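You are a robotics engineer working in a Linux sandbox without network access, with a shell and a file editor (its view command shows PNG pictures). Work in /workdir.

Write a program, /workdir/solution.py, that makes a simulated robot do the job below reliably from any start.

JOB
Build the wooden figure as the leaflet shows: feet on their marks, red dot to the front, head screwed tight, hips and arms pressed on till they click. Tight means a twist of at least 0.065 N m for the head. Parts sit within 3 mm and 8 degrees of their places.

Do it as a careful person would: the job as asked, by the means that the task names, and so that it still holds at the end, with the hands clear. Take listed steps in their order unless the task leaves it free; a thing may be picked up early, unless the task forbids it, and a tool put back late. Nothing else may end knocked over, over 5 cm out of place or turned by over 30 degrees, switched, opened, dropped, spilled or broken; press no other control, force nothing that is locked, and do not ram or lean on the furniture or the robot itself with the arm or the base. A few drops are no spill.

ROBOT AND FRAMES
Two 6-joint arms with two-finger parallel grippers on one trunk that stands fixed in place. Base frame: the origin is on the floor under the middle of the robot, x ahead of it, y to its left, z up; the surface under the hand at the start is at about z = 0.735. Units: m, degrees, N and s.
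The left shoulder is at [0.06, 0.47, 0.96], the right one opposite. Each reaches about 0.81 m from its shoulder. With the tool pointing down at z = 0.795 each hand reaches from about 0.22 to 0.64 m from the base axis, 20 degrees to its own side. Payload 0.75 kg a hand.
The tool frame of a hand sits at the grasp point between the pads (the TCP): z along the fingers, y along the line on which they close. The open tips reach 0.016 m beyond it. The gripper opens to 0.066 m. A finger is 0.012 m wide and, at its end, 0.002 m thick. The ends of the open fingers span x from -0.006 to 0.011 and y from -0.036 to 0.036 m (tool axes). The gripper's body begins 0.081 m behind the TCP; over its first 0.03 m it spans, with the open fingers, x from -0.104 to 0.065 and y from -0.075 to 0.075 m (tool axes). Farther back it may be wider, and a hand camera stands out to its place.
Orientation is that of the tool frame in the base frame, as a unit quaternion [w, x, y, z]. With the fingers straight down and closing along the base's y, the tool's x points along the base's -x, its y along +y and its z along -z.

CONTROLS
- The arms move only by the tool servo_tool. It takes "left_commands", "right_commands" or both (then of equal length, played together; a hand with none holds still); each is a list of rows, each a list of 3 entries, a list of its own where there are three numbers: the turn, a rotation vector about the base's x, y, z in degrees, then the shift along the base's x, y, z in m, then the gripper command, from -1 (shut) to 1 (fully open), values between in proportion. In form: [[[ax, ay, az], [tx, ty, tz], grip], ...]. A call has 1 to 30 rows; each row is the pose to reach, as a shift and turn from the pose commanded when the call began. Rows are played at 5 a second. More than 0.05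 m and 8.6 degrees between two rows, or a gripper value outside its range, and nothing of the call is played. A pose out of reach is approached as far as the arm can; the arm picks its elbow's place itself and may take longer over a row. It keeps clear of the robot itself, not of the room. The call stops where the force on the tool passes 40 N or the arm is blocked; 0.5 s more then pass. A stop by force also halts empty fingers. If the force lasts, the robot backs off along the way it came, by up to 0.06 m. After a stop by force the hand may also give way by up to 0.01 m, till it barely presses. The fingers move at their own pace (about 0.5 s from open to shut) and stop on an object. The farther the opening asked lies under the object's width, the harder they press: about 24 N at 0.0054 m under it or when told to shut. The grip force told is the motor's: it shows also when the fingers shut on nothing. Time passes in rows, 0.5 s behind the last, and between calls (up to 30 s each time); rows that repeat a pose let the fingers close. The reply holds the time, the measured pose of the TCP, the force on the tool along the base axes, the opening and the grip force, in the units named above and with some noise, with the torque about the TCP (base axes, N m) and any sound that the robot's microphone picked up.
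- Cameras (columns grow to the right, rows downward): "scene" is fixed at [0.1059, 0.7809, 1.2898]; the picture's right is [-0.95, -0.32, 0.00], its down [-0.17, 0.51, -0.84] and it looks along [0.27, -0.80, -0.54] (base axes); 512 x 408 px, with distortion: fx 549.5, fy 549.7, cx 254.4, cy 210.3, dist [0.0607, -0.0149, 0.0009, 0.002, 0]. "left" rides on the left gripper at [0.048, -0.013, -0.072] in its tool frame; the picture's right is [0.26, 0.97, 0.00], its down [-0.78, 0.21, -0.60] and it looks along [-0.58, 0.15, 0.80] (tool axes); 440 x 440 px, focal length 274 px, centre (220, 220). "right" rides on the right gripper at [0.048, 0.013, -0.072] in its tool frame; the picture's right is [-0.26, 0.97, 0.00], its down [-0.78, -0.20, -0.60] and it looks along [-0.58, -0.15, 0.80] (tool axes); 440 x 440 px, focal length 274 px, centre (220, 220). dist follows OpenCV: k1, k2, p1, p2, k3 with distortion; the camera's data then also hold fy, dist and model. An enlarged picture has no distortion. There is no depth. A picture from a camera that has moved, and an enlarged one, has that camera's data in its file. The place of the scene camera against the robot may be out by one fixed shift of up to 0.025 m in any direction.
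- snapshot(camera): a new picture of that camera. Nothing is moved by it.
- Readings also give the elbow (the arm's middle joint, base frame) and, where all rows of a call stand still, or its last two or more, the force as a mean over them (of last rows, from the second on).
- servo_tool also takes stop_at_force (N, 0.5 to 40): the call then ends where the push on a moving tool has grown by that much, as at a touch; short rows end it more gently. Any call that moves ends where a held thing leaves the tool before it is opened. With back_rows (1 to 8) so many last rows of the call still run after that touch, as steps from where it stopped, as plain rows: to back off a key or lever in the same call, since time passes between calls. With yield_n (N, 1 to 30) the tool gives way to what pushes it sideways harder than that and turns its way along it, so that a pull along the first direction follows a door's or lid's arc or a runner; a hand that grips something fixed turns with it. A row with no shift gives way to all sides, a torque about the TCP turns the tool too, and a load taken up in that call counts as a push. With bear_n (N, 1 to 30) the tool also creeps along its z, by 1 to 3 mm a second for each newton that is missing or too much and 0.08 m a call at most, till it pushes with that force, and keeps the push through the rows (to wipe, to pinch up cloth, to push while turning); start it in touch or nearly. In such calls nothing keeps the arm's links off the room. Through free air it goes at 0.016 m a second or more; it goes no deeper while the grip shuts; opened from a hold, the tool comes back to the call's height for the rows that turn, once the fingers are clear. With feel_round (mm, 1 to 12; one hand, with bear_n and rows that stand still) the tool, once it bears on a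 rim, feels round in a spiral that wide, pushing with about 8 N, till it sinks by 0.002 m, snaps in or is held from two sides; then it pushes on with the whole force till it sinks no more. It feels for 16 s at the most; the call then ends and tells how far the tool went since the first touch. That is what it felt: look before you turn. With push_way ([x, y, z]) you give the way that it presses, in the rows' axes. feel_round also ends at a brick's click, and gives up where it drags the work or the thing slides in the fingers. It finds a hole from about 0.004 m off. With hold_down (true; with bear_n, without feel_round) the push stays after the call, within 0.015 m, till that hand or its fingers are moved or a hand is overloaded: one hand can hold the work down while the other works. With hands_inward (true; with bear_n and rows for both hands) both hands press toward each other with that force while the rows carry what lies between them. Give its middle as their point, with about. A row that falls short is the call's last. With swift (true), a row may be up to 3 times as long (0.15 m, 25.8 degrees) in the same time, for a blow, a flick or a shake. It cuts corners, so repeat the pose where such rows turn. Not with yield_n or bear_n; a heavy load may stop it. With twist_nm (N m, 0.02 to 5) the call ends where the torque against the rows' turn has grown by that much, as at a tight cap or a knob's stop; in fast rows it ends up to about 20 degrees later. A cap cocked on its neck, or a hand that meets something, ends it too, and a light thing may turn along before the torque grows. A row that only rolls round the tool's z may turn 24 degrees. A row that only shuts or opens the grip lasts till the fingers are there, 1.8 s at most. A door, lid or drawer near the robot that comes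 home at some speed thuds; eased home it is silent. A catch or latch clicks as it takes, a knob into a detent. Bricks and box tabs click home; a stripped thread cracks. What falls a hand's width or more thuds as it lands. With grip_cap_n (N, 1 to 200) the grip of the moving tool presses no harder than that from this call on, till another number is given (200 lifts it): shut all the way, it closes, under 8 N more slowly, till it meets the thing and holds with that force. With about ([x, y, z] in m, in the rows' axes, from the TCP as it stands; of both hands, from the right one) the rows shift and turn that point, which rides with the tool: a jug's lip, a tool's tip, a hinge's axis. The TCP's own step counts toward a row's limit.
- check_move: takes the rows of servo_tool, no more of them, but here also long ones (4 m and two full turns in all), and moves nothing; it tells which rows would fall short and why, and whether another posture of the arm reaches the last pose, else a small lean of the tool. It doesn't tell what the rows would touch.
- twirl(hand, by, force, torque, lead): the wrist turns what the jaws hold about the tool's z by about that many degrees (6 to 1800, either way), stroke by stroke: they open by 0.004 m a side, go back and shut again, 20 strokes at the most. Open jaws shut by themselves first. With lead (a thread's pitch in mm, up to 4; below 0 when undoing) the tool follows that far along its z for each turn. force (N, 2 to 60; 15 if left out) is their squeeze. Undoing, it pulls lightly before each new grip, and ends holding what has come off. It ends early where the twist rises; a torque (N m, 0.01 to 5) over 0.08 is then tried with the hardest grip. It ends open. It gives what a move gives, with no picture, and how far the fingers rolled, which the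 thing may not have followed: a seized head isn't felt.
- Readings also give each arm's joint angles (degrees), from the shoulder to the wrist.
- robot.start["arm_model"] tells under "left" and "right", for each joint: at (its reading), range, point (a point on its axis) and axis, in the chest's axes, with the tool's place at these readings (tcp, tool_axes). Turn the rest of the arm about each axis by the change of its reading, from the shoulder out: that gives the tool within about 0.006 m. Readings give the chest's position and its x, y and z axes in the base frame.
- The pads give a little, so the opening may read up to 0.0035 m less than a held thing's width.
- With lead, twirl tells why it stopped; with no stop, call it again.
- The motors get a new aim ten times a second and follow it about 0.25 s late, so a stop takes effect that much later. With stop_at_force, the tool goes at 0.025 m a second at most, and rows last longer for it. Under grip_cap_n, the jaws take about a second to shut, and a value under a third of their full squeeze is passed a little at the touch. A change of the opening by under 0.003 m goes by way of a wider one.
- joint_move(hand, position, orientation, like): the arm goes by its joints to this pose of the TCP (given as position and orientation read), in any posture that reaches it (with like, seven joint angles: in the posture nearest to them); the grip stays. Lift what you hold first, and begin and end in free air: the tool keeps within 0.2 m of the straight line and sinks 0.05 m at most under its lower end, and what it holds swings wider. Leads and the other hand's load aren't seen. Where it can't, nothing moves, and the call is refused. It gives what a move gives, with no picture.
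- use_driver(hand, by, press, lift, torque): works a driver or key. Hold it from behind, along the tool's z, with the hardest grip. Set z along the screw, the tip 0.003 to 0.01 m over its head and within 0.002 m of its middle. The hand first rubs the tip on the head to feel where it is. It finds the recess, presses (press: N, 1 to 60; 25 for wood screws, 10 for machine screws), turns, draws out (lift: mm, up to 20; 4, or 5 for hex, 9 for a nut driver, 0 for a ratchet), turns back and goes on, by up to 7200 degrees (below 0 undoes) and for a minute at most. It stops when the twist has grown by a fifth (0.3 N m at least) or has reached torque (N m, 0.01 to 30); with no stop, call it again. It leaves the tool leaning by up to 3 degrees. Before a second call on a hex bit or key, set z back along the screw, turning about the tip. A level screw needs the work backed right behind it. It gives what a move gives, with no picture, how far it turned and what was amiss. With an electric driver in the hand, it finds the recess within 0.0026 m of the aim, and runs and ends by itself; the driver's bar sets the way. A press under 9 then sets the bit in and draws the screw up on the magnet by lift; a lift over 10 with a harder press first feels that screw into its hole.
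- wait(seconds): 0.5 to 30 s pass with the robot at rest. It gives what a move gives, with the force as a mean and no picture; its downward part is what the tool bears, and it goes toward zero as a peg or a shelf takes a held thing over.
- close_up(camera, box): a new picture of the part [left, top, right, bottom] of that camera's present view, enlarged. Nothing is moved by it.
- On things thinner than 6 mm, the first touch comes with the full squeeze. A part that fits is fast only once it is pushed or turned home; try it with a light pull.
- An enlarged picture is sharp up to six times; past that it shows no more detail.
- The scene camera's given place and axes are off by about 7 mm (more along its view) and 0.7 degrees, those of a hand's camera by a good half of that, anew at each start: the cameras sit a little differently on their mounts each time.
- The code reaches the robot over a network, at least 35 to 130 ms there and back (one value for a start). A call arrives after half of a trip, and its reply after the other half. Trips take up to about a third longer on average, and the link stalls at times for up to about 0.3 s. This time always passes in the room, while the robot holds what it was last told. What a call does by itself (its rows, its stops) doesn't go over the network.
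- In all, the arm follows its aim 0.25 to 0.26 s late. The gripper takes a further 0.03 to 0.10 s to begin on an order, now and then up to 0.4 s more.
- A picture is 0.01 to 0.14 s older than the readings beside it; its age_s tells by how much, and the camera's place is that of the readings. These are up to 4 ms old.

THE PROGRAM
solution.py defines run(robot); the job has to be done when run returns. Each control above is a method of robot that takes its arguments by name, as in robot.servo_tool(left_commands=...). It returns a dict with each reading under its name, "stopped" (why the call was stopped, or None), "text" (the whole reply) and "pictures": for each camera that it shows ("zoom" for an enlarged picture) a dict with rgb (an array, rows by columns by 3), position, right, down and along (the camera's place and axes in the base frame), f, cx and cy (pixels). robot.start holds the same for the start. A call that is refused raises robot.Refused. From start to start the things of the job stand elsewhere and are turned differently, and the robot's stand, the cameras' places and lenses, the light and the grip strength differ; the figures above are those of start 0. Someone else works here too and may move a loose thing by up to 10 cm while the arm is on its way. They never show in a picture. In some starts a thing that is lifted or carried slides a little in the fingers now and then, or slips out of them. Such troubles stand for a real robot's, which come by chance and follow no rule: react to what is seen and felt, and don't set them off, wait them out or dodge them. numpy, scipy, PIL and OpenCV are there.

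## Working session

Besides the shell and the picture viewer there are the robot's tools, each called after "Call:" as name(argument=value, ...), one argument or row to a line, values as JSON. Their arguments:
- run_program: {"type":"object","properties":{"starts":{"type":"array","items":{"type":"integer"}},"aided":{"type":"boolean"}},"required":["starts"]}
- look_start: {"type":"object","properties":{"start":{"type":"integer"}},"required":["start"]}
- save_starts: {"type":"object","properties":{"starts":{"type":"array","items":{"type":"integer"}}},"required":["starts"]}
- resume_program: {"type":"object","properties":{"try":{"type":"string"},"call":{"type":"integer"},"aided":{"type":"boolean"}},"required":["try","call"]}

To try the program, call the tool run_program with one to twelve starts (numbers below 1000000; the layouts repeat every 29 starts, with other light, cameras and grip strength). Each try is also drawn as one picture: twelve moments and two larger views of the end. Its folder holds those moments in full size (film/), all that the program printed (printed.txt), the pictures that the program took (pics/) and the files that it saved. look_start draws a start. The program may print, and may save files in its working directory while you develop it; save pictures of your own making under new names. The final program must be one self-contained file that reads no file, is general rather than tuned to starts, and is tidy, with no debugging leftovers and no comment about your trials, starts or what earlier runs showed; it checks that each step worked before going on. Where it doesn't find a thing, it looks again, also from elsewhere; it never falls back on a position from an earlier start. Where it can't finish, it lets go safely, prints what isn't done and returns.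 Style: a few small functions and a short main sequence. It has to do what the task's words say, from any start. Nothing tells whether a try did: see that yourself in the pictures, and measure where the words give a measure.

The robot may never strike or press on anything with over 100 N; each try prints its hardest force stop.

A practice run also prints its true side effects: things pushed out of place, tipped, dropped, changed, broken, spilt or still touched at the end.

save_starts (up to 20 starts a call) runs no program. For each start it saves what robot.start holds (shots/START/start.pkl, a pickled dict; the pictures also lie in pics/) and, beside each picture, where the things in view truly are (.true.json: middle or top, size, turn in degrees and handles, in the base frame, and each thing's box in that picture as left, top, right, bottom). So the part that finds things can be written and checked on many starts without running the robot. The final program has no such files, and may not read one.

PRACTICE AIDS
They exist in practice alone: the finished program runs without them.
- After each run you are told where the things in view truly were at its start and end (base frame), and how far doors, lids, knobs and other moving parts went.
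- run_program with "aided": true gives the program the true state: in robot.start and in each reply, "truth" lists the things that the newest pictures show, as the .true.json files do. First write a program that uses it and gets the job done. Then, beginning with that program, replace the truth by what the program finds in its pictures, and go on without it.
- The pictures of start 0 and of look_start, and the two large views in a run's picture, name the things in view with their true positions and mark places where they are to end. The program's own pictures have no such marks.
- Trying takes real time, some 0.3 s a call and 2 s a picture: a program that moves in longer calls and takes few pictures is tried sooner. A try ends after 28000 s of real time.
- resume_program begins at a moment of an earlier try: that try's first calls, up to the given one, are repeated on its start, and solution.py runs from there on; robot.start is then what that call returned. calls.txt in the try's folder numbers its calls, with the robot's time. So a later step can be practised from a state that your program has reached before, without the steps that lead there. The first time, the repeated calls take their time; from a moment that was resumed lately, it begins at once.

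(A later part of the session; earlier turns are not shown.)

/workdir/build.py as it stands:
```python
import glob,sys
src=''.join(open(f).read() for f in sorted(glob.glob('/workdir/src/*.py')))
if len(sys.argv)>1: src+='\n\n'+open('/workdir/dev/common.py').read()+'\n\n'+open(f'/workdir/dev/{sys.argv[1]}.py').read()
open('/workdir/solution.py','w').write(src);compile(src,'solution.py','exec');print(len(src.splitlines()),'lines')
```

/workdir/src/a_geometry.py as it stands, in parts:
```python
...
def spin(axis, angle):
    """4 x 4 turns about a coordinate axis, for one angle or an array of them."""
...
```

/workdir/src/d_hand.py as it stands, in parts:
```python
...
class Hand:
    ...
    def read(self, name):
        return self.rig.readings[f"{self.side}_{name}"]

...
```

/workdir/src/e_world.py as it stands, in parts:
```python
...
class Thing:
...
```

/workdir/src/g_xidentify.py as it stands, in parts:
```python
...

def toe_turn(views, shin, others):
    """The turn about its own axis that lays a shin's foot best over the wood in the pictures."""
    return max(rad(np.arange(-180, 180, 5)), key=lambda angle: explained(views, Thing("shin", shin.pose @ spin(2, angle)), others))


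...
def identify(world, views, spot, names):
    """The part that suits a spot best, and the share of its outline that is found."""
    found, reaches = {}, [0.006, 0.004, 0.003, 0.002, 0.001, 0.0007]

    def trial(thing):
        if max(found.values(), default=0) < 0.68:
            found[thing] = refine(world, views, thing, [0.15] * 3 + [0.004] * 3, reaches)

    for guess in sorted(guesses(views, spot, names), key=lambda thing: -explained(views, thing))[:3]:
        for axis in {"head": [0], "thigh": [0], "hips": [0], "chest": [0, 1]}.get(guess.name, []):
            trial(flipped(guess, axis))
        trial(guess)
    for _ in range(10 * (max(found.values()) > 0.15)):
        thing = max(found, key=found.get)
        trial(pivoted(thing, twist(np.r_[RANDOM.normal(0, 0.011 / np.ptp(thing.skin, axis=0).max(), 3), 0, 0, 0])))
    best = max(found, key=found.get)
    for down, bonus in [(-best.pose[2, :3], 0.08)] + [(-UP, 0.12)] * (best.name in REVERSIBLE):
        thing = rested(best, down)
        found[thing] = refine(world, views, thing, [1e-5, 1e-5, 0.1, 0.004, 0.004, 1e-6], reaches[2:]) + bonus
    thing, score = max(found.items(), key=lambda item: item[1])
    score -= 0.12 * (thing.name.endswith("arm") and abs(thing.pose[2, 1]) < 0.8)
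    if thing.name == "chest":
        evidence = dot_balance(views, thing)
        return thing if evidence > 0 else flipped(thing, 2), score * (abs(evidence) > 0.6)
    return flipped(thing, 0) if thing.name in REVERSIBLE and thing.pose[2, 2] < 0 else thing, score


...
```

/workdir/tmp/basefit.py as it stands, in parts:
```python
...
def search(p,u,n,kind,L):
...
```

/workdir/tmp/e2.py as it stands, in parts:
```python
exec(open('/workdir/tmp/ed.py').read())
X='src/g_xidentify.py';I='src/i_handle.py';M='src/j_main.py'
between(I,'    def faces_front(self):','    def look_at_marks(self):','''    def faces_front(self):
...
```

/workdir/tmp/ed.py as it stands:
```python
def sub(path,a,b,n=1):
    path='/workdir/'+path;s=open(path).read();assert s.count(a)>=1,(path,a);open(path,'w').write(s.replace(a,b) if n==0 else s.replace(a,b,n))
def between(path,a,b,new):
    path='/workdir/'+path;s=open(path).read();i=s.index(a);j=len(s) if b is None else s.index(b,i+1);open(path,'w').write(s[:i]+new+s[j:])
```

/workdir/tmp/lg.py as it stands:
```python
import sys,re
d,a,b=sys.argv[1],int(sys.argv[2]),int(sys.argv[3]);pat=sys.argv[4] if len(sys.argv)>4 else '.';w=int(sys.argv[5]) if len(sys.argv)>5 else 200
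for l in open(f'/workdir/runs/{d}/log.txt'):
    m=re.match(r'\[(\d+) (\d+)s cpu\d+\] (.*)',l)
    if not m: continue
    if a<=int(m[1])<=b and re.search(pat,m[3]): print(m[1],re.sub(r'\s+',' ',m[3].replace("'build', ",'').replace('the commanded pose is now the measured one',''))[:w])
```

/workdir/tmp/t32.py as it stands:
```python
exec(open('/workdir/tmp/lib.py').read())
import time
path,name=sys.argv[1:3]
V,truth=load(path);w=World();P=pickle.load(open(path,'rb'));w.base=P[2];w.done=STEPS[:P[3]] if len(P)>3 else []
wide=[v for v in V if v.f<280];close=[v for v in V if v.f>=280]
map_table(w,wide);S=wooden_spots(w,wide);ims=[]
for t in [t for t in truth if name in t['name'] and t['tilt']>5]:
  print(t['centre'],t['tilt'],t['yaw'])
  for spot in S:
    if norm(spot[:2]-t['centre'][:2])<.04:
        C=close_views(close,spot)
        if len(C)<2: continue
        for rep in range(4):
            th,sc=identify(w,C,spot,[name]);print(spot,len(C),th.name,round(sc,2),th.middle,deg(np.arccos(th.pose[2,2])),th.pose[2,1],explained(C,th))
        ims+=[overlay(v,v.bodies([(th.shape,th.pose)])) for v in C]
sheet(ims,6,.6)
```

View /workdir/tmp/m.png

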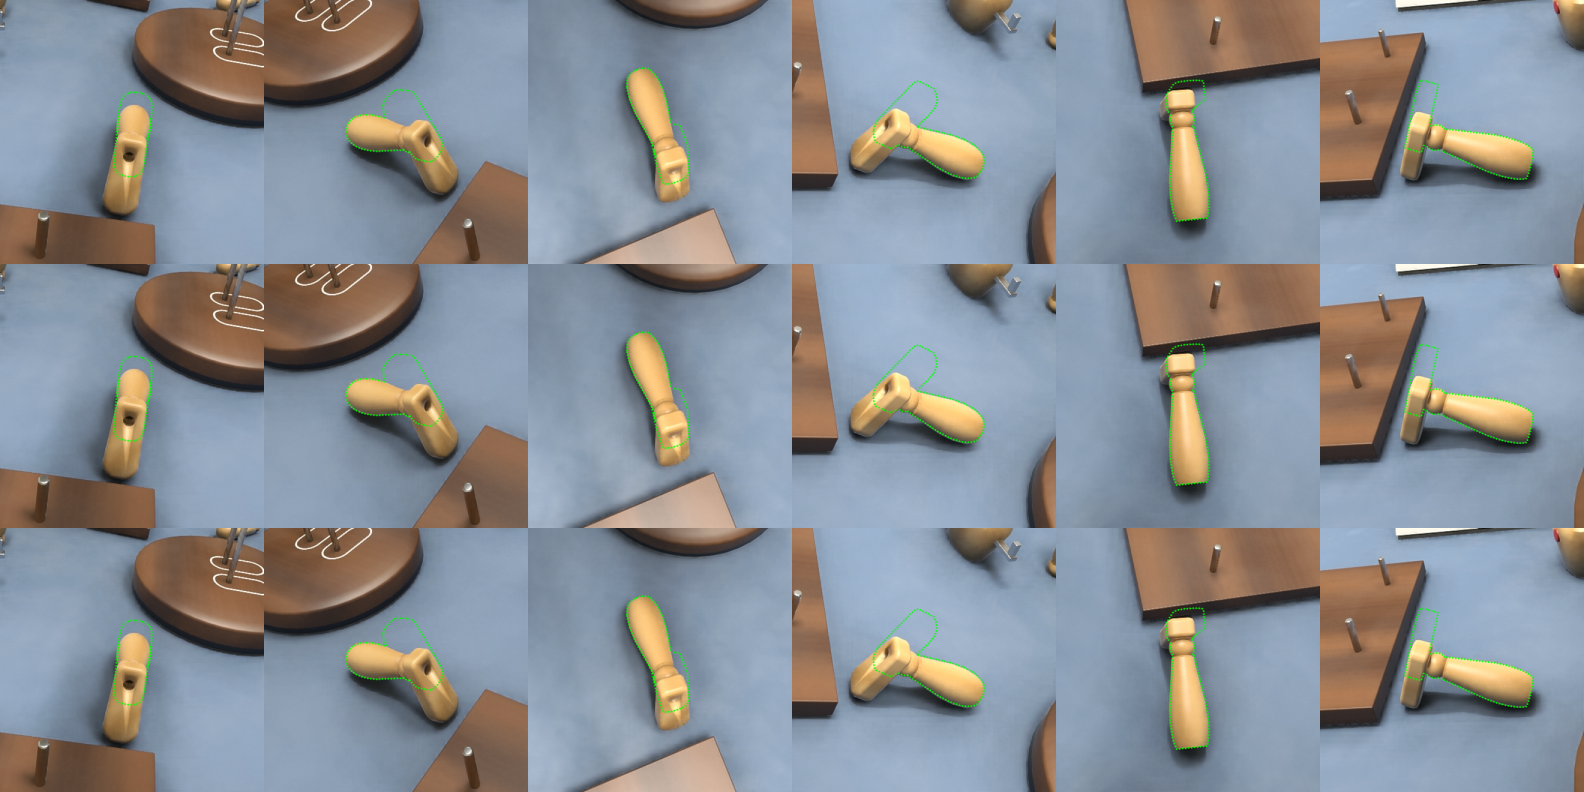

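```bash
cd /workdir; cat > tmp/e3.py <<'EOF'
exec(open('/workdir/tmp/ed.py').read())
X='src/g_xidentify.py'
sub(X,'''    best = max(found, key=found.get)
    for down, bonus''','''    best = max(found, key=found.get)
    if best.name == "shin":
        best, found = Thing("shin", best.pose @ spin(2, toe_turn(views, best))), {}
        trial(best)
    for down, bonus''')
sub(X,'def toe_turn(views, shin, others):','def toe_turn(views, shin, others=()):')
EOF
python3 tmp/e3.py; python3 tmp/t32.py runs/023_start6/survey_0281.pkl shin | tail -4; cat src/f_calibrate.py
```

```text
[0.41 0.17 0.73] 6 shin 0.74 [0.41 0.17 0.75] 111.29069191988765 -0.9316655153805081 0.5060737158725341
[0.41 0.17 0.73] 6 shin 0.72 [0.41 0.17 0.75] 111.24288575090262 -0.931979550475515 0.5059241583360446
[0.41 0.17 0.73] 6 shin 0.73 [0.41 0.17 0.75] 111.15071003730601 -0.9326127178806465 0.5057326582214884
[0.41 0.17 0.73] 6 shin 0.73 [0.41 0.17 0.75] 111.20295085667506 -0.9322739581811345 0.5059644908872036


# ---------------------------------------------------------------- finding the base and calibrating the arms on it

def plane(low, high, cell, height):
    """The places of a level grid's cells; rows run along x and columns along y."""
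    x, y = np.mgrid[low[0]:high[0]:cell, low[1]:high[1]:cell]
    return np.stack([x, y, 0 * x + height], -1)


def best_match(image, places, pattern, yaws):
    """The score and the level pose at which a square pattern agrees best with an image of the places."""
    found = []
    for yaw in yaws:
        turn = cv2.getRotationMatrix2D(((len(pattern) - 1) / 2,) * 2, float(yaw), 1)
        kernel = cv2.warpAffine(pattern.astype(np.float32), turn, pattern.shape)
        score = cv2.filter2D(image.astype(np.float32), -1, kernel, borderType=cv2.BORDER_CONSTANT)
        found.append((score.max(), placed(spin(2, rad(yaw)), places.reshape(-1, 3)[score.argmax()])))
    return max(found, key=lambda f: f[0])


def disc_candidates(view):
    """Places on the table where the picture shows something like a brown disc, best first."""
    places = plane((0.06, -0.31), (0.78, 0.41), 0.004, DISC - 0.006)
    brown = 0.4 + sample(view.classes("brown")[..., 0] - np.float32(0.4) * ~view.masked, view.pixels(places))
    r = np.hypot(*np.mgrid[-21:22, -21:22]) * 4
    inside, around = r < 54, (r > 70) & (r < 82)
    score = cv2.filter2D(brown, -1, inside / inside.sum() - 0.7 * around / around.sum())
    peaks = (score == cv2.dilate(score, np.ones((21, 21), np.uint8))) & (score > 0.35)
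    return places[peaks][np.argsort(-score[peaks])[:4]] + 0.006 * UP


def marks_pose(view, centre):
    """The level pose of the base near the centre that best explains the white marks, up to a half turn."""
    pale = view.rgb.min(2).astype(np.float32)
    lines = cv2.morphologyEx(np.log(pale + 10), cv2.MORPH_TOPHAT, np.ones((9, 9), np.uint8))
    lines = np.minimum(lines, 0.6) * cv2.blur(view.classes("brown"), (13, 13))
    places, pattern = plane(centre - 0.06, centre + 0.06, 0.001, DISC), np.zeros((71, 71), np.float32)
    marks = skin_of(SHAPES["base"][:2]).reshape(2, -1, 3) - [0, 0.0091, 0]
    cv2.polylines(pattern, np.rint(marks[..., 1::-1] * 1000 + 35).astype(np.int32), True, 1)
    pattern = cv2.GaussianBlur(pattern, (0, 0), 1.0) - cv2.GaussianBlur(pattern, (0, 0), 4.0)
    return best_match(sample(cv2.GaussianBlur(lines, (0, 0), 1.5), view.pixels(places)), places, pattern, range(0, 180, 6))[1]


def sight_base(view, centre, built):
    """The base's pose as one picture shows it, with the information of that fit; None if it is not there."""
    marks, best = marks_pose(view, centre), (0.0, None)
    for turn in (0, np.pi):
        guess = marks @ spin(2, turn) @ shift(0, -0.0091, 0)
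        for shape, reaches in ((SHAPES["base"][:4] + untraced(built), [0.005, 0.004, 0.003, 0.002]),
                               (SHAPES["base"] + built, [0.004, 0.003, 0.001, 0.0005])):
            result = fit([view], lambda x: [view.bodies([(shape, nudge(guess, x))])], [0.08] * 3 + [0.01] * 3, reaches)
            guess = nudge(guess, result.x)
        good, total = result.support[0][0]
        if total > 80 and good / total > max(best[0], 0.6):
            best = good / total, (guess, result.information)
    return best[1]


def find_base(world, hand, expected=None):
    """Searches the hand's present view for the base; gives its pose and the information of the fit."""
    centres = [] if expected is None else [expected]
    for search in range(2):
        for centre in centres:
            sighting = sight_base(hand.look(centre + 0.035 * UP, 0.105), centre, world.built_shape())
            if sighting:
                return sighting
        centres = [] if search else disc_candidates(hand.look())


def confirm_base(world, hand):
    """Makes sure from afar that the base has not been moved."""
    found = find_base(world, hand, world.base[:3, 3])
    if found and (norm(gap(world.base, found[0])[3:5]) > 0.015 or abs(found[0][:3, 0] @ world.base[:3, 1]) > 0.17):
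        world.base = settled(found[0])
        raise Trouble("the base has been moved")


def calibrate_camera(hand):
    """Finds how the camera sits on the gripper from the outline of the open fingers."""
    view = hand.look()
    nominal = camera_mount(hand.side)
    result = fit([view], lambda x: [hand.gripper(inv(nudge(nominal, x)), FINGERS)], [0.008] * 3 + [0.005] * 3,
                 [0.01, 0.008, 0.006, 0.004, 0.003, 0.002, 0.001, 0.0005])
    hand.mount = nudge(nominal, result.x)
    return hand.mount, np.linalg.cholesky(result.information).T


Sighting = namedtuple("Sighting", "hand q seen weights epoch")
ERROR_SPREAD = np.r_[rad([1.5, 1.2, 1.0, 3.5, 3.0, 3.5]), [0.002] * 2, 0.0001, [0.002] * 3]


def fit_arms(hands, mounts, sightings):
    """Adjusts joint offsets, stands and camera mounts to the sightings; gives base poses and misfits."""
    epochs = sorted({s.epoch for s in sightings})
    last = {s.epoch: s.hand.tool_at(s.q) @ s.hand.mount @ s.seen for s in sightings}
    flat = {e: level(T) for e, T in last.items()}

    def adopt(x):
        for hand, (mount, _), errors in zip(hands, mounts, x[:36].reshape(2, 18)):
            known = errors[:12] * ERROR_SPREAD
            hand.offsets, hand.mount = known[:6], nudge(mount, errors[12:] * 0.003)
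            hand.stand = nudge(shift(*shoulder(hand.side)), known[6:]) @ shift(*-shoulder(hand.side))
        return {e: nudge(flat[e], np.array([0, 0, *p, 0]) * 0.01) for e, p in zip(epochs, x[36:].reshape(-1, 3))}

    def misfits(bases):
        return np.array([s.weights @ gap(bases[s.epoch], s.hand.tool_at(s.q) @ s.hand.mount @ s.seen) for s in sightings])

    def residuals(x):
        errors = x[:36].reshape(2, 18)
        cameras = [0.7 * weights @ e[12:] * 0.003 for (_, weights), e in zip(mounts, errors)]
        return np.r_[misfits(adopt(x)).ravel(), errors[:, :12].ravel(), np.ravel(cameras)]

    bases = adopt(least_squares(residuals, np.zeros(36 + 3 * len(epochs)), loss="soft_l1", f_scale=2, max_nfev=12).x)
    return bases[epochs[-1]], norm(misfits(bases), axis=1)


def sighting_of(hand, found, epoch):
    pose, information = found
    spread = 2 * inv(information) + np.diag(np.r_[rad([0.2] * 3), [0.0006] * 3] ** 2)
    return Sighting(hand, hand.q, inv(hand.tool @ hand.mount) @ pose, np.linalg.cholesky(inv(spread)).T, epoch)


def varied_views(world, hand, point, count):
    """Poses that see a point with the arm in postures as different as may be, in a handy order."""
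    azimuth, lean, roll, distance, dip = grid(heading(point - shoulder(hand.side)) * 180 / np.pi + np.array([-45, 0, 45]),
                                              (-25, -5, 15, 32), (-65, 0, 65), (0.25, 0.32), (6, 18))
    poses = hand.aimed(point, tool_turn(azimuth, lean, roll), distance, dip)
    q, reach = hand.solve(poses)
    good = (reach > rad(10)) & (world.room([], hand).clearance(hand, q, FULL_OPENING) > 0.025)
    poses, q, chosen = poses[good], q[good] * [2, 2, 2, 1, 1.5, 0.7], []
    while len(chosen) < min(count, len(q)):
        others = q[chosen] if chosen else q.mean(0)[None]
        chosen.append(norm(q[:, None] - others, axis=2).min(1).argmax())
    return poses[sorted(chosen, key=lambda k: q[k, 5])]


def search_base(world, hands):
    """Looks over the table from one place after another till the base is seen."""
    for x, y, hand in [(x, y, hand) for x, y in ((0.4, 0.05), (0.3, 0.0), (0.5, 0.1), (0.4, 0.2), (0.4, -0.1)) for hand in hands]:
        pose = hand.aimed(np.array([x, y, TABLE]), tool_turn(35 * SIDE[hand.side], 5), 0.37, 10.0)
        if hand.solve(pose)[1] > 0:
            travel(world, hand, pose, 0.02)
            found = find_base(world, hand)
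            if found:
                return hand, found
            travel_home(world, hand)
    raise Trouble("the base is nowhere to be seen")


def calibrate(world, hands):
    """Learns each arm's errors by looking at the base from many sides."""
    for hand in hands:
        hand.take_command()
    mounts = [calibrate_camera(hand) for hand in hands]
    first, found = search_base(world, hands)
    sightings = [sighting_of(first, found, 0)]
    base, _ = fit_arms(hands, mounts, sightings)
    for hand in (first, first.other):
        travel_home(world, hand.other)
        for pose in varied_views(world, hand, base[:3, 3] + 0.02 * UP, 7):
            travel(world, hand, pose, 0.02)
            found = find_base(world, hand, base[:3, 3])
            if found:
                sightings.append(sighting_of(hand, found, sightings[-1].epoch))
                base, misfits = fit_arms(hands, mounts, sightings)
                if misfits.max() > 9:
                    sightings[-1] = sightings[-1]._replace(epoch=sightings[-1].epoch + 1)
                    base, misfits = fit_arms(hands, mounts, sightings)
    if min(sum(s.hand is hand for s in sightings) for hand in hands) < 4:
        raise Trouble("the base was seen too seldom to calibrate the arms")
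    world.base = base
```

```bash
cd /workdir; python3 build.py full; df -h /workdir | tail -1
```

```text
2320 lines
/dev/vda        252G  9.0G   73G  11% /
```

Call:
run_program(
  starts=[8,10,11,12,14,15,16,17],
  aided=true,
)

```text
start 8: the program ran to its end; ended at 1147 s after 871 calls; force stops 0; side effects: none; picture: runs/024_start8/film.png
truly, at the start (base frame, m): figure base middle [0.393, 0.034, 0.807], turned -84.0 degrees; shin with foot middle [0.482, 0.264, 0.775], turned -9.0 degrees; thigh middle [0.496, -0.005, 0.763], turned -69.0 degrees; shin with foot middle [0.528, 0.302, 0.763], turned 95.0 degrees; thigh middle [0.279, -0.001, 0.763], turned -137.0 degrees; waist ball middle [0.287, 0.052, 0.742], turned 153.0 degrees; chest piece middle [0.524, -0.109, 0.768], turned 26.0 degrees; neck middle [0.419, -0.097, 0.752], turned -92.0 degrees; hips with spine middle [0.552, -0.179, 0.786], turned 104.0 degrees; head middle [0.419, -0.175, 0.764], turned 31.0 degrees; hanging arm middle [0.281, 0.186, 0.742], turned -160.0 degrees; waving arm middle [0.313, -0.143, 0.742], turned -157.0 degrees; trunk parts board middle [0.46, -0.137, 0.749], turned -90.0 degrees; leg parts board middle [0.461, 0.233, 0.751], turned -79.0 degrees; leaflet middle [0.689, -0.005, 0.868], turned -90.0 degrees; yellow t-shirt middle [0.452, 0.419, 0.761], its own corners (two of the hem, then the upper outer ends) [[0.47, 0.411, 0.736], [0.436, 0.469, 0.736], [0.414, 0.506, 0.74], [0.519, 0.346, 0.736]], the middle of its top edge [0.452, 0.534, 0.736], 24% lying open
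truly, at the end (base frame, m): figure base middle [0.366, 0.082, 0.807], turned -90.0 degrees; shin with foot middle [0.357, 0.07, 0.783], turned -89.0 degrees; thigh middle [0.367, 0.07, 0.839], turned -24.0 degrees; shin with foot middle [0.358, 0.095, 0.783], turned -88.0 degrees; thigh middle [0.367, 0.095, 0.839], turned -49.0 degrees; waist ball middle [0.366, 0.082, 0.902], turned 75.0 degrees; chest piece middle [0.366, 0.082, 0.93], turned -89.0 degrees; neck middle [0.366, 0.082, 0.957], turned -149.0 degrees; hips with spine middle [0.366, 0.082, 0.919], turned 91.0 degrees; head middle [0.366, 0.082, 0.979], turned -113.0 degrees; hanging arm middle [0.365, 0.13, 0.899], turned -89.0 degrees; waving arm middle [0.368, 0.011, 0.965], turned -87.0 degrees; yellow t-shirt middle [0.452, 0.419, 0.761], its own corners (two of the hem, then the upper outer ends) [[0.47, 0.411, 0.736], [0.436, 0.469, 0.736], [0.414, 0.506, 0.74], [0.519, 0.346, 0.736]], the middle of its top edge [0.452, 0.534, 0.736], 24% lying open; leg parts board middle [0.461, 0.233, 0.751], turned -79.0 degrees; trunk parts board middle [0.46, -0.137, 0.749], turned -90.0 degrees
Setback: the head is not where it was
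The figure is built.

start 10: the program ran to its end; ended at 966 s after 735 calls; force stops 0; side effects: none; picture: runs/024_start10/film.png
truly, at the start (base frame, m): figure base middle [0.276, 0.129, 0.807], turned -177.0 degrees; shin with foot middle [0.509, 0.275, 0.763], turned 85.0 degrees; thigh middle [0.477, 0.314, 0.763], turned 134.0 degrees; shin with foot middle [0.4, 0.241, 0.775], turned -11.0 degrees; thigh middle [0.324, 0.364, 0.763], turned 83.0 degrees; waist ball middle [0.397, -0.138, 0.742], turned 82.0 degrees; chest piece middle [0.453, 0.136, 0.756], turned -12.0 degrees; neck middle [0.382, 0.059, 0.74], turned 143.0 degrees; hips with spine middle [0.455, -0.109, 0.798], turned -150.0 degrees; head middle [0.382, -0.061, 0.764], turned -25.0 degrees; hanging arm middle [0.25, 0.284, 0.742], turned -122.0 degrees; waving arm middle [0.259, -0.009, 0.742], turned -151.0 degrees; trunk parts board middle [0.41, -0.037, 0.749], turned -90.0 degrees; leg parts board middle [0.395, 0.287, 0.751], turned -90.0 degrees; yellow t-shirt middle [0.402, 0.519, 0.761], its own corners (two of the hem, then the upper outer ends) [[0.42, 0.511, 0.736], [0.386, 0.57, 0.736], [0.364, 0.606, 0.74], [0.469, 0.446, 0.736]], the middle of its top edge [0.402, 0.634, 0.736], 24% lying open; leaflet middle [0.639, 0.095, 0.868], turned -90.0 degrees
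truly, at the end (base frame, m): figure base middle [0.288, 0.131, 0.807], turned -91.0 degrees; shin with foot middle [0.279, 0.144, 0.783], turned -90.0 degrees; thigh middle [0.288, 0.118, 0.839], turned 10.0 degrees; shin with foot middle [0.279, 0.118, 0.783], turned -90.0 degrees; thigh middle [0.288, 0.145, 0.839], turned -81.0 degrees; waist ball middle [0.288, 0.131, 0.902], turned 59.0 degrees; chest piece middle [0.288, 0.131, 0.93], turned -94.0 degrees; neck middle [0.289, 0.131, 0.957], turned 100.0 degrees; hips with spine middle [0.288, 0.131, 0.919], turned -92.0 degrees; head middle [0.288, 0.131, 0.979], turned 72.0 degrees; hanging arm middle [0.291, 0.179, 0.899], turned -92.0 degrees; waving arm middle [0.285, 0.06, 0.965], turned -91.0 degrees; leg parts board middle [0.395, 0.287, 0.751], turned -90.0 degrees; yellow t-shirt middle [0.402, 0.519, 0.761], its own corners (two of the hem, then the upper outer ends) [[0.42, 0.511, 0.736], [0.386, 0.57, 0.736], [0.364, 0.606, 0.74], [0.469, 0.446, 0.736]], the middle of its top edge [0.402, 0.634, 0.736], 24% lying open
The figure is built.

start 11: the program ran to its end; ended at 1135 s after 849 calls; force stops 0; side effects: none; picture: runs/024_start11/film.png
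truly, at the start (base frame, m): figure base middle [0.385, 0.035, 0.807], turned -90.0 degrees; shin with foot middle [0.554, 0.01, 0.763], turned -82.0 degrees; thigh middle [0.381, 0.279, 0.763], turned 159.0 degrees; shin with foot middle [0.564, 0.25, 0.763], turned -60.0 degrees; thigh middle [0.541, -0.031, 0.763], turned -131.0 degrees; waist ball middle [0.274, 0.042, 0.742], turned 60.0 degrees; chest piece middle [0.46, -0.041, 0.748], turned -1.0 degrees; neck middle [0.474, -0.205, 0.752], turned -70.0 degrees; hips with spine middle [0.553, -0.112, 0.786], turned -86.0 degrees; head middle [0.424, -0.187, 0.764], turned -90.0 degrees; hanging arm middle [0.327, 0.175, 0.742], turned -167.0 degrees; waving arm middle [0.317, -0.096, 0.742], turned -113.0 degrees; leg parts board middle [0.46, 0.185, 0.751], turned -90.0 degrees; trunk parts board middle [0.46, -0.137, 0.749], turned -90.0 degrees; yellow t-shirt middle [0.452, 0.419, 0.761], its own corners (two of the hem, then the upper outer ends) [[0.47, 0.411, 0.736], [0.436, 0.469, 0.736], [0.414, 0.506, 0.74], [0.519, 0.346, 0.736]], the middle of its top edge [0.452, 0.534, 0.736], 24% lying open
truly, at the end (base frame, m): figure base middle [0.341, 0.045, 0.807], turned -94.0 degrees; shin with foot middle [0.331, 0.033, 0.783], turned -92.0 degrees; thigh middle [0.342, 0.058, 0.839], turned -10.0 degrees; shin with foot middle [0.333, 0.058, 0.783], turned -86.0 degrees; thigh middle [0.34, 0.032, 0.839], turned -72.0 degrees; waist ball middle [0.341, 0.045, 0.902], turned -2.0 degrees; chest piece middle [0.341, 0.045, 0.93], turned -95.0 degrees; neck middle [0.341, 0.045, 0.957], turned -147.0 degrees; hips with spine middle [0.341, 0.045, 0.919], turned -94.0 degrees; head middle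 [0.341, 0.045, 0.979], turned -19.0 degrees; hanging arm middle [0.345, 0.092, 0.899], turned -95.0 degrees; waving arm middle [0.337, -0.026, 0.965], turned -91.0 degrees; yellow t-shirt middle [0.452, 0.419, 0.761], its own corners (two of the hem, then the upper outer ends) [[0.47, 0.411, 0.736], [0.436, 0.469, 0.736], [0.414, 0.506, 0.74], [0.519, 0.346, 0.736]], the middle of its top edge [0.452, 0.534, 0.736], 24% lying open; leg parts board middle [0.46, 0.185, 0.751], turned -90.0 degrees
Setback: the base is not where it was
The figure is built.

start 12: the program ran to its end; ended at 1043 s after 748 calls; force stops 0; side effects: none; picture: runs/024_start12/film.png
truly, at the start (base frame, m): figure base middle [0.372, 0.081, 0.807], turned -93.0 degrees; shin with foot middle [0.27, 0.042, 0.763], turned 24.0 degrees; thigh middle [0.512, 0.317, 0.763], turned 93.0 degrees; shin with foot middle [0.509, 0.111, 0.763], turned 29.0 degrees; thigh middle [0.421, 0.315, 0.763], turned -44.0 degrees; waist ball middle [0.344, -0.166, 0.742], turned 34.0 degrees; chest piece middle [0.566, -0.021, 0.748], turned -66.0 degrees; neck middle [0.51, 0.055, 0.74], turned -21.0 degrees; hips with spine middle [0.638, -0.139, 0.744], turned -77.0 degrees; head middle [0.448, -0.156, 0.764], turned -86.0 degrees; hanging arm middle [0.297, 0.214, 0.742], turned -180.0 degrees; waving arm middle [0.331, -0.064, 0.742], turned -120.0 degrees; leg parts board middle [0.46, 0.235, 0.751], turned -90.0 degrees; trunk parts board middle [0.48, -0.103, 0.749], turned -86.0 degrees; leaflet middle [0.696, 0.116, 0.868], turned -90.0 degrees; yellow t-shirt middle [0.452, 0.469, 0.761], its own corners (two of the hem, then the upper outer ends) [[0.47,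 0.461, 0.736], [0.436, 0.519, 0.736], [0.414, 0.556, 0.74], [0.519, 0.396, 0.736]], the middle of its top edge [0.452, 0.584, 0.736], 24% lying open
truly, at the end (base frame, m): figure base middle [0.37, 0.08, 0.807], turned -95.0 degrees; shin with foot middle [0.363, 0.093, 0.783], turned -93.0 degrees; thigh middle [0.371, 0.092, 0.839], turned 109.0 degrees; shin with foot middle [0.361, 0.067, 0.783], turned -93.0 degrees; thigh middle [0.369, 0.067, 0.839], turned -162.0 degrees; waist ball middle [0.37, 0.08, 0.902], turned -157.0 degrees; chest piece middle [0.371, 0.08, 0.93], turned -95.0 degrees; neck middle [0.371, 0.08, 0.957], turned 41.0 degrees; hips with spine middle [0.37, 0.08, 0.919], turned -95.0 degrees; head middle [0.37, 0.08, 0.979], turned -82.0 degrees; hanging arm middle [0.375, 0.127, 0.899], turned -96.0 degrees; waving arm middle [0.364, 0.009, 0.965], turned -95.0 degrees; yellow t-shirt middle [0.452, 0.469, 0.761], its own corners (two of the hem, then the upper outer ends) [[0.47, 0.461, 0.736], [0.436, 0.519, 0.736], [0.414, 0.556, 0.74], [0.519, 0.396, 0.736]], the middle of its top edge [0.452, 0.584, 0.736], 24% lying open; leg parts board middle [0.46, 0.235, 0.751], turned -90.0 degrees
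The figure is built.

start 14: the program ran to its end; ended at 1026 s after 771 calls; force stops 0; side effects: none; picture: runs/024_start14/film.png
truly, at the start (base frame, m): figure base middle [0.399, 0.029, 0.807], turned -100.0 degrees; shin with foot middle [0.544, 0.072, 0.763], turned 128.0 degrees; thigh middle [0.475, 0.265, 0.763], turned -33.0 degrees; shin with foot middle [0.552, 0.163, 0.763], turned -100.0 degrees; thigh middle [0.259, -0.029, 0.763], turned 156.0 degrees; waist ball middle [0.27, 0.06, 0.742], turned 45.0 degrees; chest piece middle [0.355, -0.226, 0.756], turned 141.0 degrees; neck middle [0.432, -0.24, 0.74], turned -46.0 degrees; hips with spine middle [0.526, -0.202, 0.798], turned 116.0 degrees; head middle [0.444, -0.139, 0.764], turned -45.0 degrees; hanging arm middle [0.322, 0.211, 0.742], turned -142.0 degrees; waving arm middle [0.309, -0.115, 0.742], turned -110.0 degrees; leg parts board middle [0.46, 0.185, 0.751], turned -90.0 degrees; trunk parts board middle [0.46, -0.137, 0.749], turned -90.0 degrees; yellow t-shirt middle [0.452, 0.419, 0.761], its own corners (two of the hem, then the upper outer ends) [[0.47, 0.411, 0.736], [0.436, 0.469, 0.736], [0.414, 0.506, 0.74], [0.519, 0.346, 0.736]], the middle of its top edge [0.452, 0.534, 0.736], 24% lying open; leaflet middle [0.691, -0.008, 0.868], turned -88.0 degrees
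truly, at the end (base frame, m): figure base middle [0.357, 0.059, 0.807], turned -90.0 degrees; shin with foot middle [0.348, 0.046, 0.783], turned -88.0 degrees; thigh middle [0.357, 0.072, 0.839], turned 13.0 degrees; shin with foot middle [0.348, 0.072, 0.783], turned -91.0 degrees; thigh middle [0.356, 0.047, 0.839], turned 108.0 degrees; waist ball middle [0.357, 0.059, 0.902], turned -10.0 degrees; chest piece middle [0.357, 0.06, 0.93], turned -90.0 degrees; neck middle [0.357, 0.059, 0.957], turned -136.0 degrees; hips with spine middle [0.357, 0.059, 0.919], turned -90.0 degrees; head middle [0.357, 0.059, 0.979], turned 11.0 degrees; hanging arm middle [0.357, 0.108, 0.899], turned -88.0 degrees; waving arm middle [0.359, -0.011, 0.965], turned -88.0 degrees; yellow t-shirt middle [0.452, 0.419, 0.761], its own corners (two of the hem, then the upper outer ends) [[0.47, 0.411, 0.736], [0.436, 0.469, 0.736], [0.414, 0.506, 0.74], [0.519, 0.346, 0.736]], the middle of its top edge [0.452, 0.534, 0.736], 24% lying open; leg parts board middle [0.46, 0.185, 0.751], turned -90.0 degrees; trunk parts board middle [0.46, -0.137, 0.749], turned -90.0 degrees
The figure is built.

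start 15: the program ran to its end; ended at 1287 s after 961 calls; force stops 1, the hardest at 40 N; side effects: none; picture: runs/024_start15/film.png
truly, at the start (base frame, m): figure base middle [0.433, -0.027, 0.807], turned 5.0 degrees; shin with foot middle [0.54, 0.231, 0.763], turned 5.0 degrees; thigh middle [0.55, 0.104, 0.775], turned -115.0 degrees; shin with foot middle [0.613, 0.205, 0.763], turned -70.0 degrees; thigh middle [0.597, -0.019, 0.763], turned 127.0 degrees; waist ball middle [0.652, -0.183, 0.742], turned 109.0 degrees; chest piece middle [0.584, -0.223, 0.768], turned -49.0 degrees; neck middle [0.343, -0.142, 0.74], turned 156.0 degrees; hips with spine middle [0.604, 0.031, 0.786], turned -12.0 degrees; head middle [0.506, -0.246, 0.764], turned -90.0 degrees; hanging arm middle [0.454, 0.114, 0.742], turned -171.0 degrees; waving arm middle [0.427, -0.194, 0.742], turned -127.0 degrees; leg parts board middle [0.59, 0.131, 0.751], turned -88.0 degrees; trunk parts board middle [0.56, -0.187, 0.749], turned -90.0 degrees; yellow t-shirt middle [0.552, 0.369, 0.761], its own corners (two of the hem, then the upper outer ends) [[0.57, 0.361, 0.736], [0.536, 0.419, 0.736], [0.514, 0.456, 0.74], [0.619, 0.296, 0.736]], the middle of its top edge [0.552, 0.484, 0.736], 24% lying open
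truly, at the end (base frame, m): figure base middle [0.381, 0.081, 0.807], turned -95.0 degrees; shin with foot middle [0.371, 0.069, 0.783], turned -96.0 degrees; thigh middle [0.383, 0.094, 0.839], turned 166.0 degrees; shin with foot middle [0.374, 0.095, 0.783], turned -94.0 degrees; thigh middle [0.38, 0.067, 0.839], turned 164.0 degrees; waist ball middle [0.652, -0.183, 0.742], turned 109.0 degrees; chest piece middle [0.584, -0.223, 0.768], turned -49.0 degrees; neck middle [0.343, -0.142, 0.74], turned 156.0 degrees; hips with spine middle [0.381, 0.081, 0.919], turned -94.0 degrees; head middle [0.506, -0.246, 0.764], turned -90.0 degrees; hanging arm middle [0.4, 0.251, 0.742], turned -171.0 degrees; waving arm middle [0.427, -0.194, 0.742], turned -127.0 degrees; trunk parts board middle [0.56, -0.187, 0.749], turned -90.0 degrees; leaflet middle [0.791, -0.073, 0.868], turned -91.0 degrees; leg parts board middle [0.59, 0.131, 0.751], turned -88.0 degrees; yellow t-shirt middle [0.552, 0.369, 0.761], its own corners (two of the hem, then the upper outer ends) [[0.57, 0.361, 0.736], [0.536, 0.419, 0.736], [0.514, 0.456, 0.74], [0.619, 0.296, 0.736]], the middle of its top edge [0.552, 0.484, 0.736], 24% lying open
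Setback: the shin is not on the figure as it should be
Setback: the shin does not slide down
Setback: the base has been moved
Setback: there is no way to bring the waist to the figure
Setback: there is no way to bring the waist to the figure
Setback: there is no way to bring the waist to the figure
CAPPED

start 16: the program ran to its end; ended at 1015 s after 762 calls; force stops 0; side effects: none; picture: runs/024_start16/film.png
truly, at the start (base frame, m): figure base middle [0.433, 0.138, 0.807], turned -95.0 degrees; shin with foot middle [0.553, 0.18, 0.763], turned -132.0 degrees; thigh middle [0.643, 0.339, 0.763], turned 121.0 degrees; shin with foot middle [0.296, 0.137, 0.763], turned 158.0 degrees; thigh middle [0.596, 0.07, 0.763], turned -63.0 degrees; waist ball middle [0.302, 0.042, 0.742], turned 94.0 degrees; chest piece middle [0.552, -0.002, 0.768], turned 107.0 degrees; neck middle [0.543, 0.114, 0.74], turned 142.0 degrees; hips with spine middle [0.562, -0.101, 0.798], turned -91.0 degrees; head middle [0.507, -0.105, 0.764], turned -86.0 degrees; hanging arm middle [0.378, 0.291, 0.742], turned -173.0 degrees; waving arm middle [0.344, -0.045, 0.742], turned -129.0 degrees; trunk parts board middle [0.54, -0.053, 0.749], turned -86.0 degrees; leg parts board middle [0.51, 0.285, 0.751], turned -90.0 degrees; leaflet middle [0.743, 0.087, 0.868], turned -88.0 degrees; yellow t-shirt middle [0.502, 0.519, 0.761], its own corners (two of the hem, then the upper outer ends) [[0.52, 0.511, 0.736], [0.486, 0.569, 0.736], [0.464, 0.606, 0.74], [0.569, 0.446, 0.736]], the middle of its top edge [0.502, 0.634, 0.736], 24% lying open
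truly, at the end (base frame, m): figure base middle [0.378, 0.086, 0.807], turned -90.0 degrees; shin with foot middle [0.369, 0.099, 0.783], turned -91.0 degrees; thigh middle [0.379, 0.099, 0.839], turned -7.0 degrees; shin with foot middle [0.369, 0.073, 0.783], turned -92.0 degrees; thigh middle [0.379, 0.073, 0.839], turned -111.0 degrees; waist ball middle [0.379, 0.086, 0.902], turned -44.0 degrees; chest piece middle [0.378, 0.086, 0.93], turned -89.0 degrees; neck middle [0.378, 0.086, 0.957], turned -165.0 degrees; hips with spine middle [0.378, 0.086, 0.919], turned -89.0 degrees; head middle [0.378, 0.086, 0.979], turned -147.0 degrees; hanging arm middle [0.377, 0.134, 0.899], turned -91.0 degrees; waving arm middle [0.38, 0.015, 0.965], turned -88.0 degrees; leg parts board middle [0.51, 0.285, 0.751], turned -90.0 degrees; yellow t-shirt middle [0.502, 0.519, 0.761], its own corners (two of the hem, then the upper outer ends) [[0.52, 0.511, 0.736], [0.486, 0.569, 0.736], [0.464, 0.606, 0.74], [0.569, 0.446, 0.736]], the middle of its top edge [0.502, 0.634, 0.736], 24% lying open
The figure is built.

start 17: the program ran to its end; ended at 1055 s after 771 calls; force stops 0; side effects: none; picture: runs/024_start17/film.png
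truly, at the start (base frame, m): figure base middle [0.358, 0.009, 0.807], turned 5.0 degrees; shin with foot middle [0.597, 0.053, 0.763], turned 120.0 degrees; thigh middle [0.572, 0.098, 0.763], turned 162.0 degrees; shin with foot middle [0.504, 0.22, 0.775], turned 20.0 degrees; thigh middle [0.297, 0.141, 0.763], turned 121.0 degrees; waist ball middle [0.464, -0.124, 0.754], turned 27.0 degrees; chest piece middle [0.404, -0.22, 0.756], turned -170.0 degrees; neck middle [0.512, 0.028, 0.74], turned -180.0 degrees; hips with spine middle [0.588, -0.229, 0.786], turned 167.0 degrees; head middle [0.474, -0.187, 0.764], turned -90.0 degrees; hanging arm middle [0.379, 0.224, 0.742], turned -148.0 degrees; waving arm middle [0.352, -0.127, 0.742], turned -124.0 degrees; leg parts board middle [0.528, 0.224, 0.751], turned -92.0 degrees; trunk parts board middle [0.51, -0.137, 0.749], turned -90.0 degrees; yellow t-shirt middle [0.502, 0.419, 0.761], its own corners (two of the hem, then the upper outer ends) [[0.52, 0.411, 0.736], [0.486, 0.469, 0.736], [0.464, 0.506, 0.74], [0.569, 0.346, 0.736]], the middle of its top edge [0.502, 0.534, 0.736], 24% lying open
truly, at the end (base frame, m): figure base middle [0.358, 0.054, 0.807], turned -91.0 degrees; shin with foot middle [0.35, 0.042, 0.783], turned -94.0 degrees; thigh middle [0.358, 0.041, 0.839], turned 95.0 degrees; shin with foot middle [0.35, 0.066, 0.783], turned -89.0 degrees; thigh middle [0.358, 0.066, 0.839], turned -54.0 degrees; waist ball middle [0.358, 0.053, 0.902], turned -1.0 degrees; chest piece middle [0.358, 0.054, 0.93], turned -90.0 degrees; neck middle [0.358, 0.054, 0.957], turned -112.0 degrees; hips with spine middle [0.358, 0.054, 0.919], turned -90.0 degrees; head middle [0.358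, 0.054, 0.979], turned 174.0 degrees; hanging arm middle [0.357, 0.102, 0.899], turned -86.0 degrees; waving arm middle [0.358, -0.017, 0.965], turned -89.0 degrees; yellow t-shirt middle [0.502, 0.419, 0.761], its own corners (two of the hem, then the upper outer ends) [[0.52, 0.411, 0.736], [0.486, 0.469, 0.736], [0.464, 0.506, 0.74], [0.569, 0.346, 0.736]], the middle of its top edge [0.502, 0.534, 0.736], 24% lying open; leg parts board middle [0.528, 0.224, 0.751], turned -92.0 degrees
The figure is built.
```

```bash
cd /workdir; cat > tmp/hist2.py <<'EOF'
import sys,re,glob
for f in sorted(glob.glob(f'/workdir/runs/{sys.argv[1]}*/log.txt')):
    o=[]
    for l in open(f):
        if ' check ' in l and 'TRUE' in l:
            S=sorted((float(m[0]),int(m[1])) for m in re.findall(r'shi\((-?\d+),-?\d+,28 y(-?\d+)',l));m=re.search(r'check (\w+) (\w\w).*?miss \[(.*?)\]',l)
            o.append(f"{m[2]}{'!' if m[1]=='OFF' else ''}"+(f"[{float(m[3].split()[2]):.0f}]" if m[2]=='sh' else '')+':'+'/'.join(str(s[1]) for s in S))
    print(f.split('/')[-2],' '.join(o))
EOF
python3 tmp/hist2.py 02[134]; python3 tmp/lg.py 024_start15 0 9999 'TROUBLE|left the tool|thud|CHECKPOINT|force' 190 | awk '/CHECKPOINT/{printf "%s:%s ",$1,$3;next}{print "\n"$0}'
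```

```text
021_start0 sh[-2]:-3 sh[-1]:-2/-2 th:-2/-2 th:-2/-2 hi:-2/-2 wa:-2/-2 ch:-2/-2 ne:-2/-2 he:-2/-2 ha:-2/-2 wa:-2/-2
021_start13 sh[-1]:0 sh[3]:2/0 th:2/0 th:2/0 hi:2/-1 wa:2/0 ch:2/0 ne:2/0 he:2/0 ha:2/0 wa:2/-1
021_start2 sh[-0]:1 sh[-0]:2/1 th:2/1 th:3/2 hi:3/2 wa:3/2 ch:3/2 ne:3/2 he:2/2 ha:2/1 wa:2/1
021_start20 sh[-1]:0 sh[-1]:-1/1 th:-1/1 th:-1/1 hi:-1/1 wa:-1/1 ch:-1/1 ne:-1/1 he:-1/1 ha:-1/1 wa:-2/0
021_start7 sh[-1]:1 sh[1]:-1/1 th:-1/1 th:-1/1 hi:0/1 wa:0/1 ch:0/1 ne:0/1 he:0/1 ha:0/1 wa:0/1
021_start9 sh[0]:-1 sh[-2]:-2/-1 th:-1/0 th:-2/-1 hi:-2/0 wa:-2/0 ch:-2/0 ne:-2/0 he:-2/-1 ha:-2/-1 wa:-2/-1
023_start1 sh[1]:0 sh[0]:-2/0 th:-2/0 th:-2/1 hi:-2/0 wa:-2/0 ch:-2/0 ne:-2/0 he:-1/1 ha:-1/1 wa:-1/1
023_start18 sh[-2]:-3 sh[-1]:-2/-3 th:-2/-3 th:-2/-3 hi:-2/-2 wa:-2/-2 ch:-2/-2 ne:-2/-2 he:-2/-2 ha:-2/-2 wa:-2/-2
023_start19 sh[-1]:-2 sh[-1]:-3/-2 th:-3/-2 th:-3/-2 hi:-3/-2 wa:-3/-2 ch:-3/-2 ne:-3/-2 he:-2/-1 ha:-3/-2 wa:-3/-2
023_start25 sh[1]:0 sh[1]:-1/0 th:-1/0 th:-1/0 hi:-1/0 wa:-1/0 ch:-1/0 ne:-1/0 he:-1/0 ha:-1/0 wa:-1/0
023_start3 sh[-0]:0 sh[-1]:-1/0 th:-1/0 th:-1/0 hi:-1/1 wa:-1/1 ch:-1/1 ne:-1/1 he:-2/0 ha:-1/0 wa:-1/0
023_start4 sh[3]:1 sh[1]:35/1 th:35/1 th:35/1 hi:35/1 wa:35/1 ch:35/1 ne:35/1 he:34/1 ha:35/2 wa:35/2
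023_start5 sh[-1]:0 sh[-2]:0/1 th:0/1 th:0/1 hi:0/1 wa:0/1 ch:0/1 ne:0/1 he:0/1 ha:0/0 wa:0/0
023_start6 sh[2]:3 sh[-1]:-2/4 th:-2/4 th:-3/5 hi:-3/5 wa:-3/5 ch:-3/5 ne:-3/5 he:-2/6 ha:-3/5 wa:-3/5
024_start10 sh[0]:0 sh[1]:0/0 th:0/0 th:2/1 hi:1/1 wa:1/1 ch:1/1 ne:1/1 he:2/1 ha:2/1 wa:1/1
024_start11 sh[0]:2 sh[1]:2/8 th:2/8 th:2/8 hi:2/8 wa:2/8 ch:2/8 ne:2/8 he:2/8 ha:2/8 wa:2/8
024_start12 sh[0]:1 sh[1]:2/1 th:2/1 th:2/1 hi:3/2 wa:3/2 ch:3/2 ne:3/2 he:2/2 ha:2/2 wa:2/2
024_start14 sh[-0]:-2 sh[0]:2/-2 th:3/-1 th:2/-1 hi:2/-2 wa:2/-2 ch:2/-1 ne:2/-1 he:2/-2 ha:2/-2 wa:2/-1
024_start15 sh[1]:1 sh[-2]:0/1 th:0/1 th:-1/1 hi:-1/1
024_start16 sh[1]:-1 sh[1]:-1/-1 th:-1/-1 th:-1/-1 hi:-1/-1 wa:-1/-1 ch:-1/-1 ne:-1/-1 he:-2/-1 ha:-2/-1 wa:-2/-1
024_start17 sh[-0]:1 sh[-2]:-4/1 th:-4/1 th:-4/1 hi:-4/1 wa:-4/1 ch:-4/1 ne:-4/1 he:-4/1 ha:-3/1 wa:-3/2
024_start8 sh[1]:2 sh[-2]:0/1 th:0/1 th:0/1 hi:0/1 wa:0/1 ch:0/1 ne:0/1 he:1/2 ha:1/2 wa:1/2
37:survey 154:shift 
189  servo_tool {} stopped in row 10 (left hand): the force on the tool passed its limit at 40 N (the readings are from after the stop); stopped in row 10 (left hand): the force on the tool pass
198:step0 
251 TROUBLE the shin is not on the figure as it should be ['keep_trying', 'carry_out', 'check'] TRUE base[0.384, 0.076] y-94.0 shi(19,17,28 y-8 t0)
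251:clear 272:survey 340:shift 340:step0 381:step1 
475 TROUBLE the shin does not slide down ['carry_out', 'put_on', 'lower'] TRUE base[0.381, 0.08] y-96.0 shi(-12,9,41 y-2 t1) shi(13,8,28 y1 t0)
475:clear 501:survey 525:step1 555:step2 604:step3 644:step4 
661 TROUBLE the base has been moved ['carry_out', 'put_on', 'approach', 'confirm_base'] TRUE base[0.381, 0.081] y-95.0 shi(-13,9,28 y-1 t0) thi(13,-1,84 y-99 t0) shi(13,8,28 y1 t0) thi(-14,-0,84
661:clear 693:survey 735:step4 776:step5 
776 TROUBLE there is no way to bring the waist to the figure ['keep_trying', 'carry_out', 'fetch'] TRUE base[0.381, 0.081] y-95.0 shi(-13,9,28 y-1 t0) thi(13,-1,84 y-99 t0) shi(13,8,28 y1 t0) th
776:clear 799:survey 878:step5 
878 TROUBLE there is no way to bring the waist to the figure ['keep_trying', 'carry_out', 'fetch'] TRUE base[0.381, 0.081] y-95.0 shi(-13,9,28 y-1 t0) thi(13,-1,84 y-99 t0) shi(13,8,28 y1 t0) th
878:clear 897:survey 961:step5 
961 TROUBLE there is no way to bring the waist to the figure ['keep_trying', 'carry_out', 'fetch'] TRUE base[0.381, 0.081] y-95.0 shi(-13,9,28 y-1 t0) thi(13,-1,84 y-99 t0) shi(13,8,28 y1 t0) th
```

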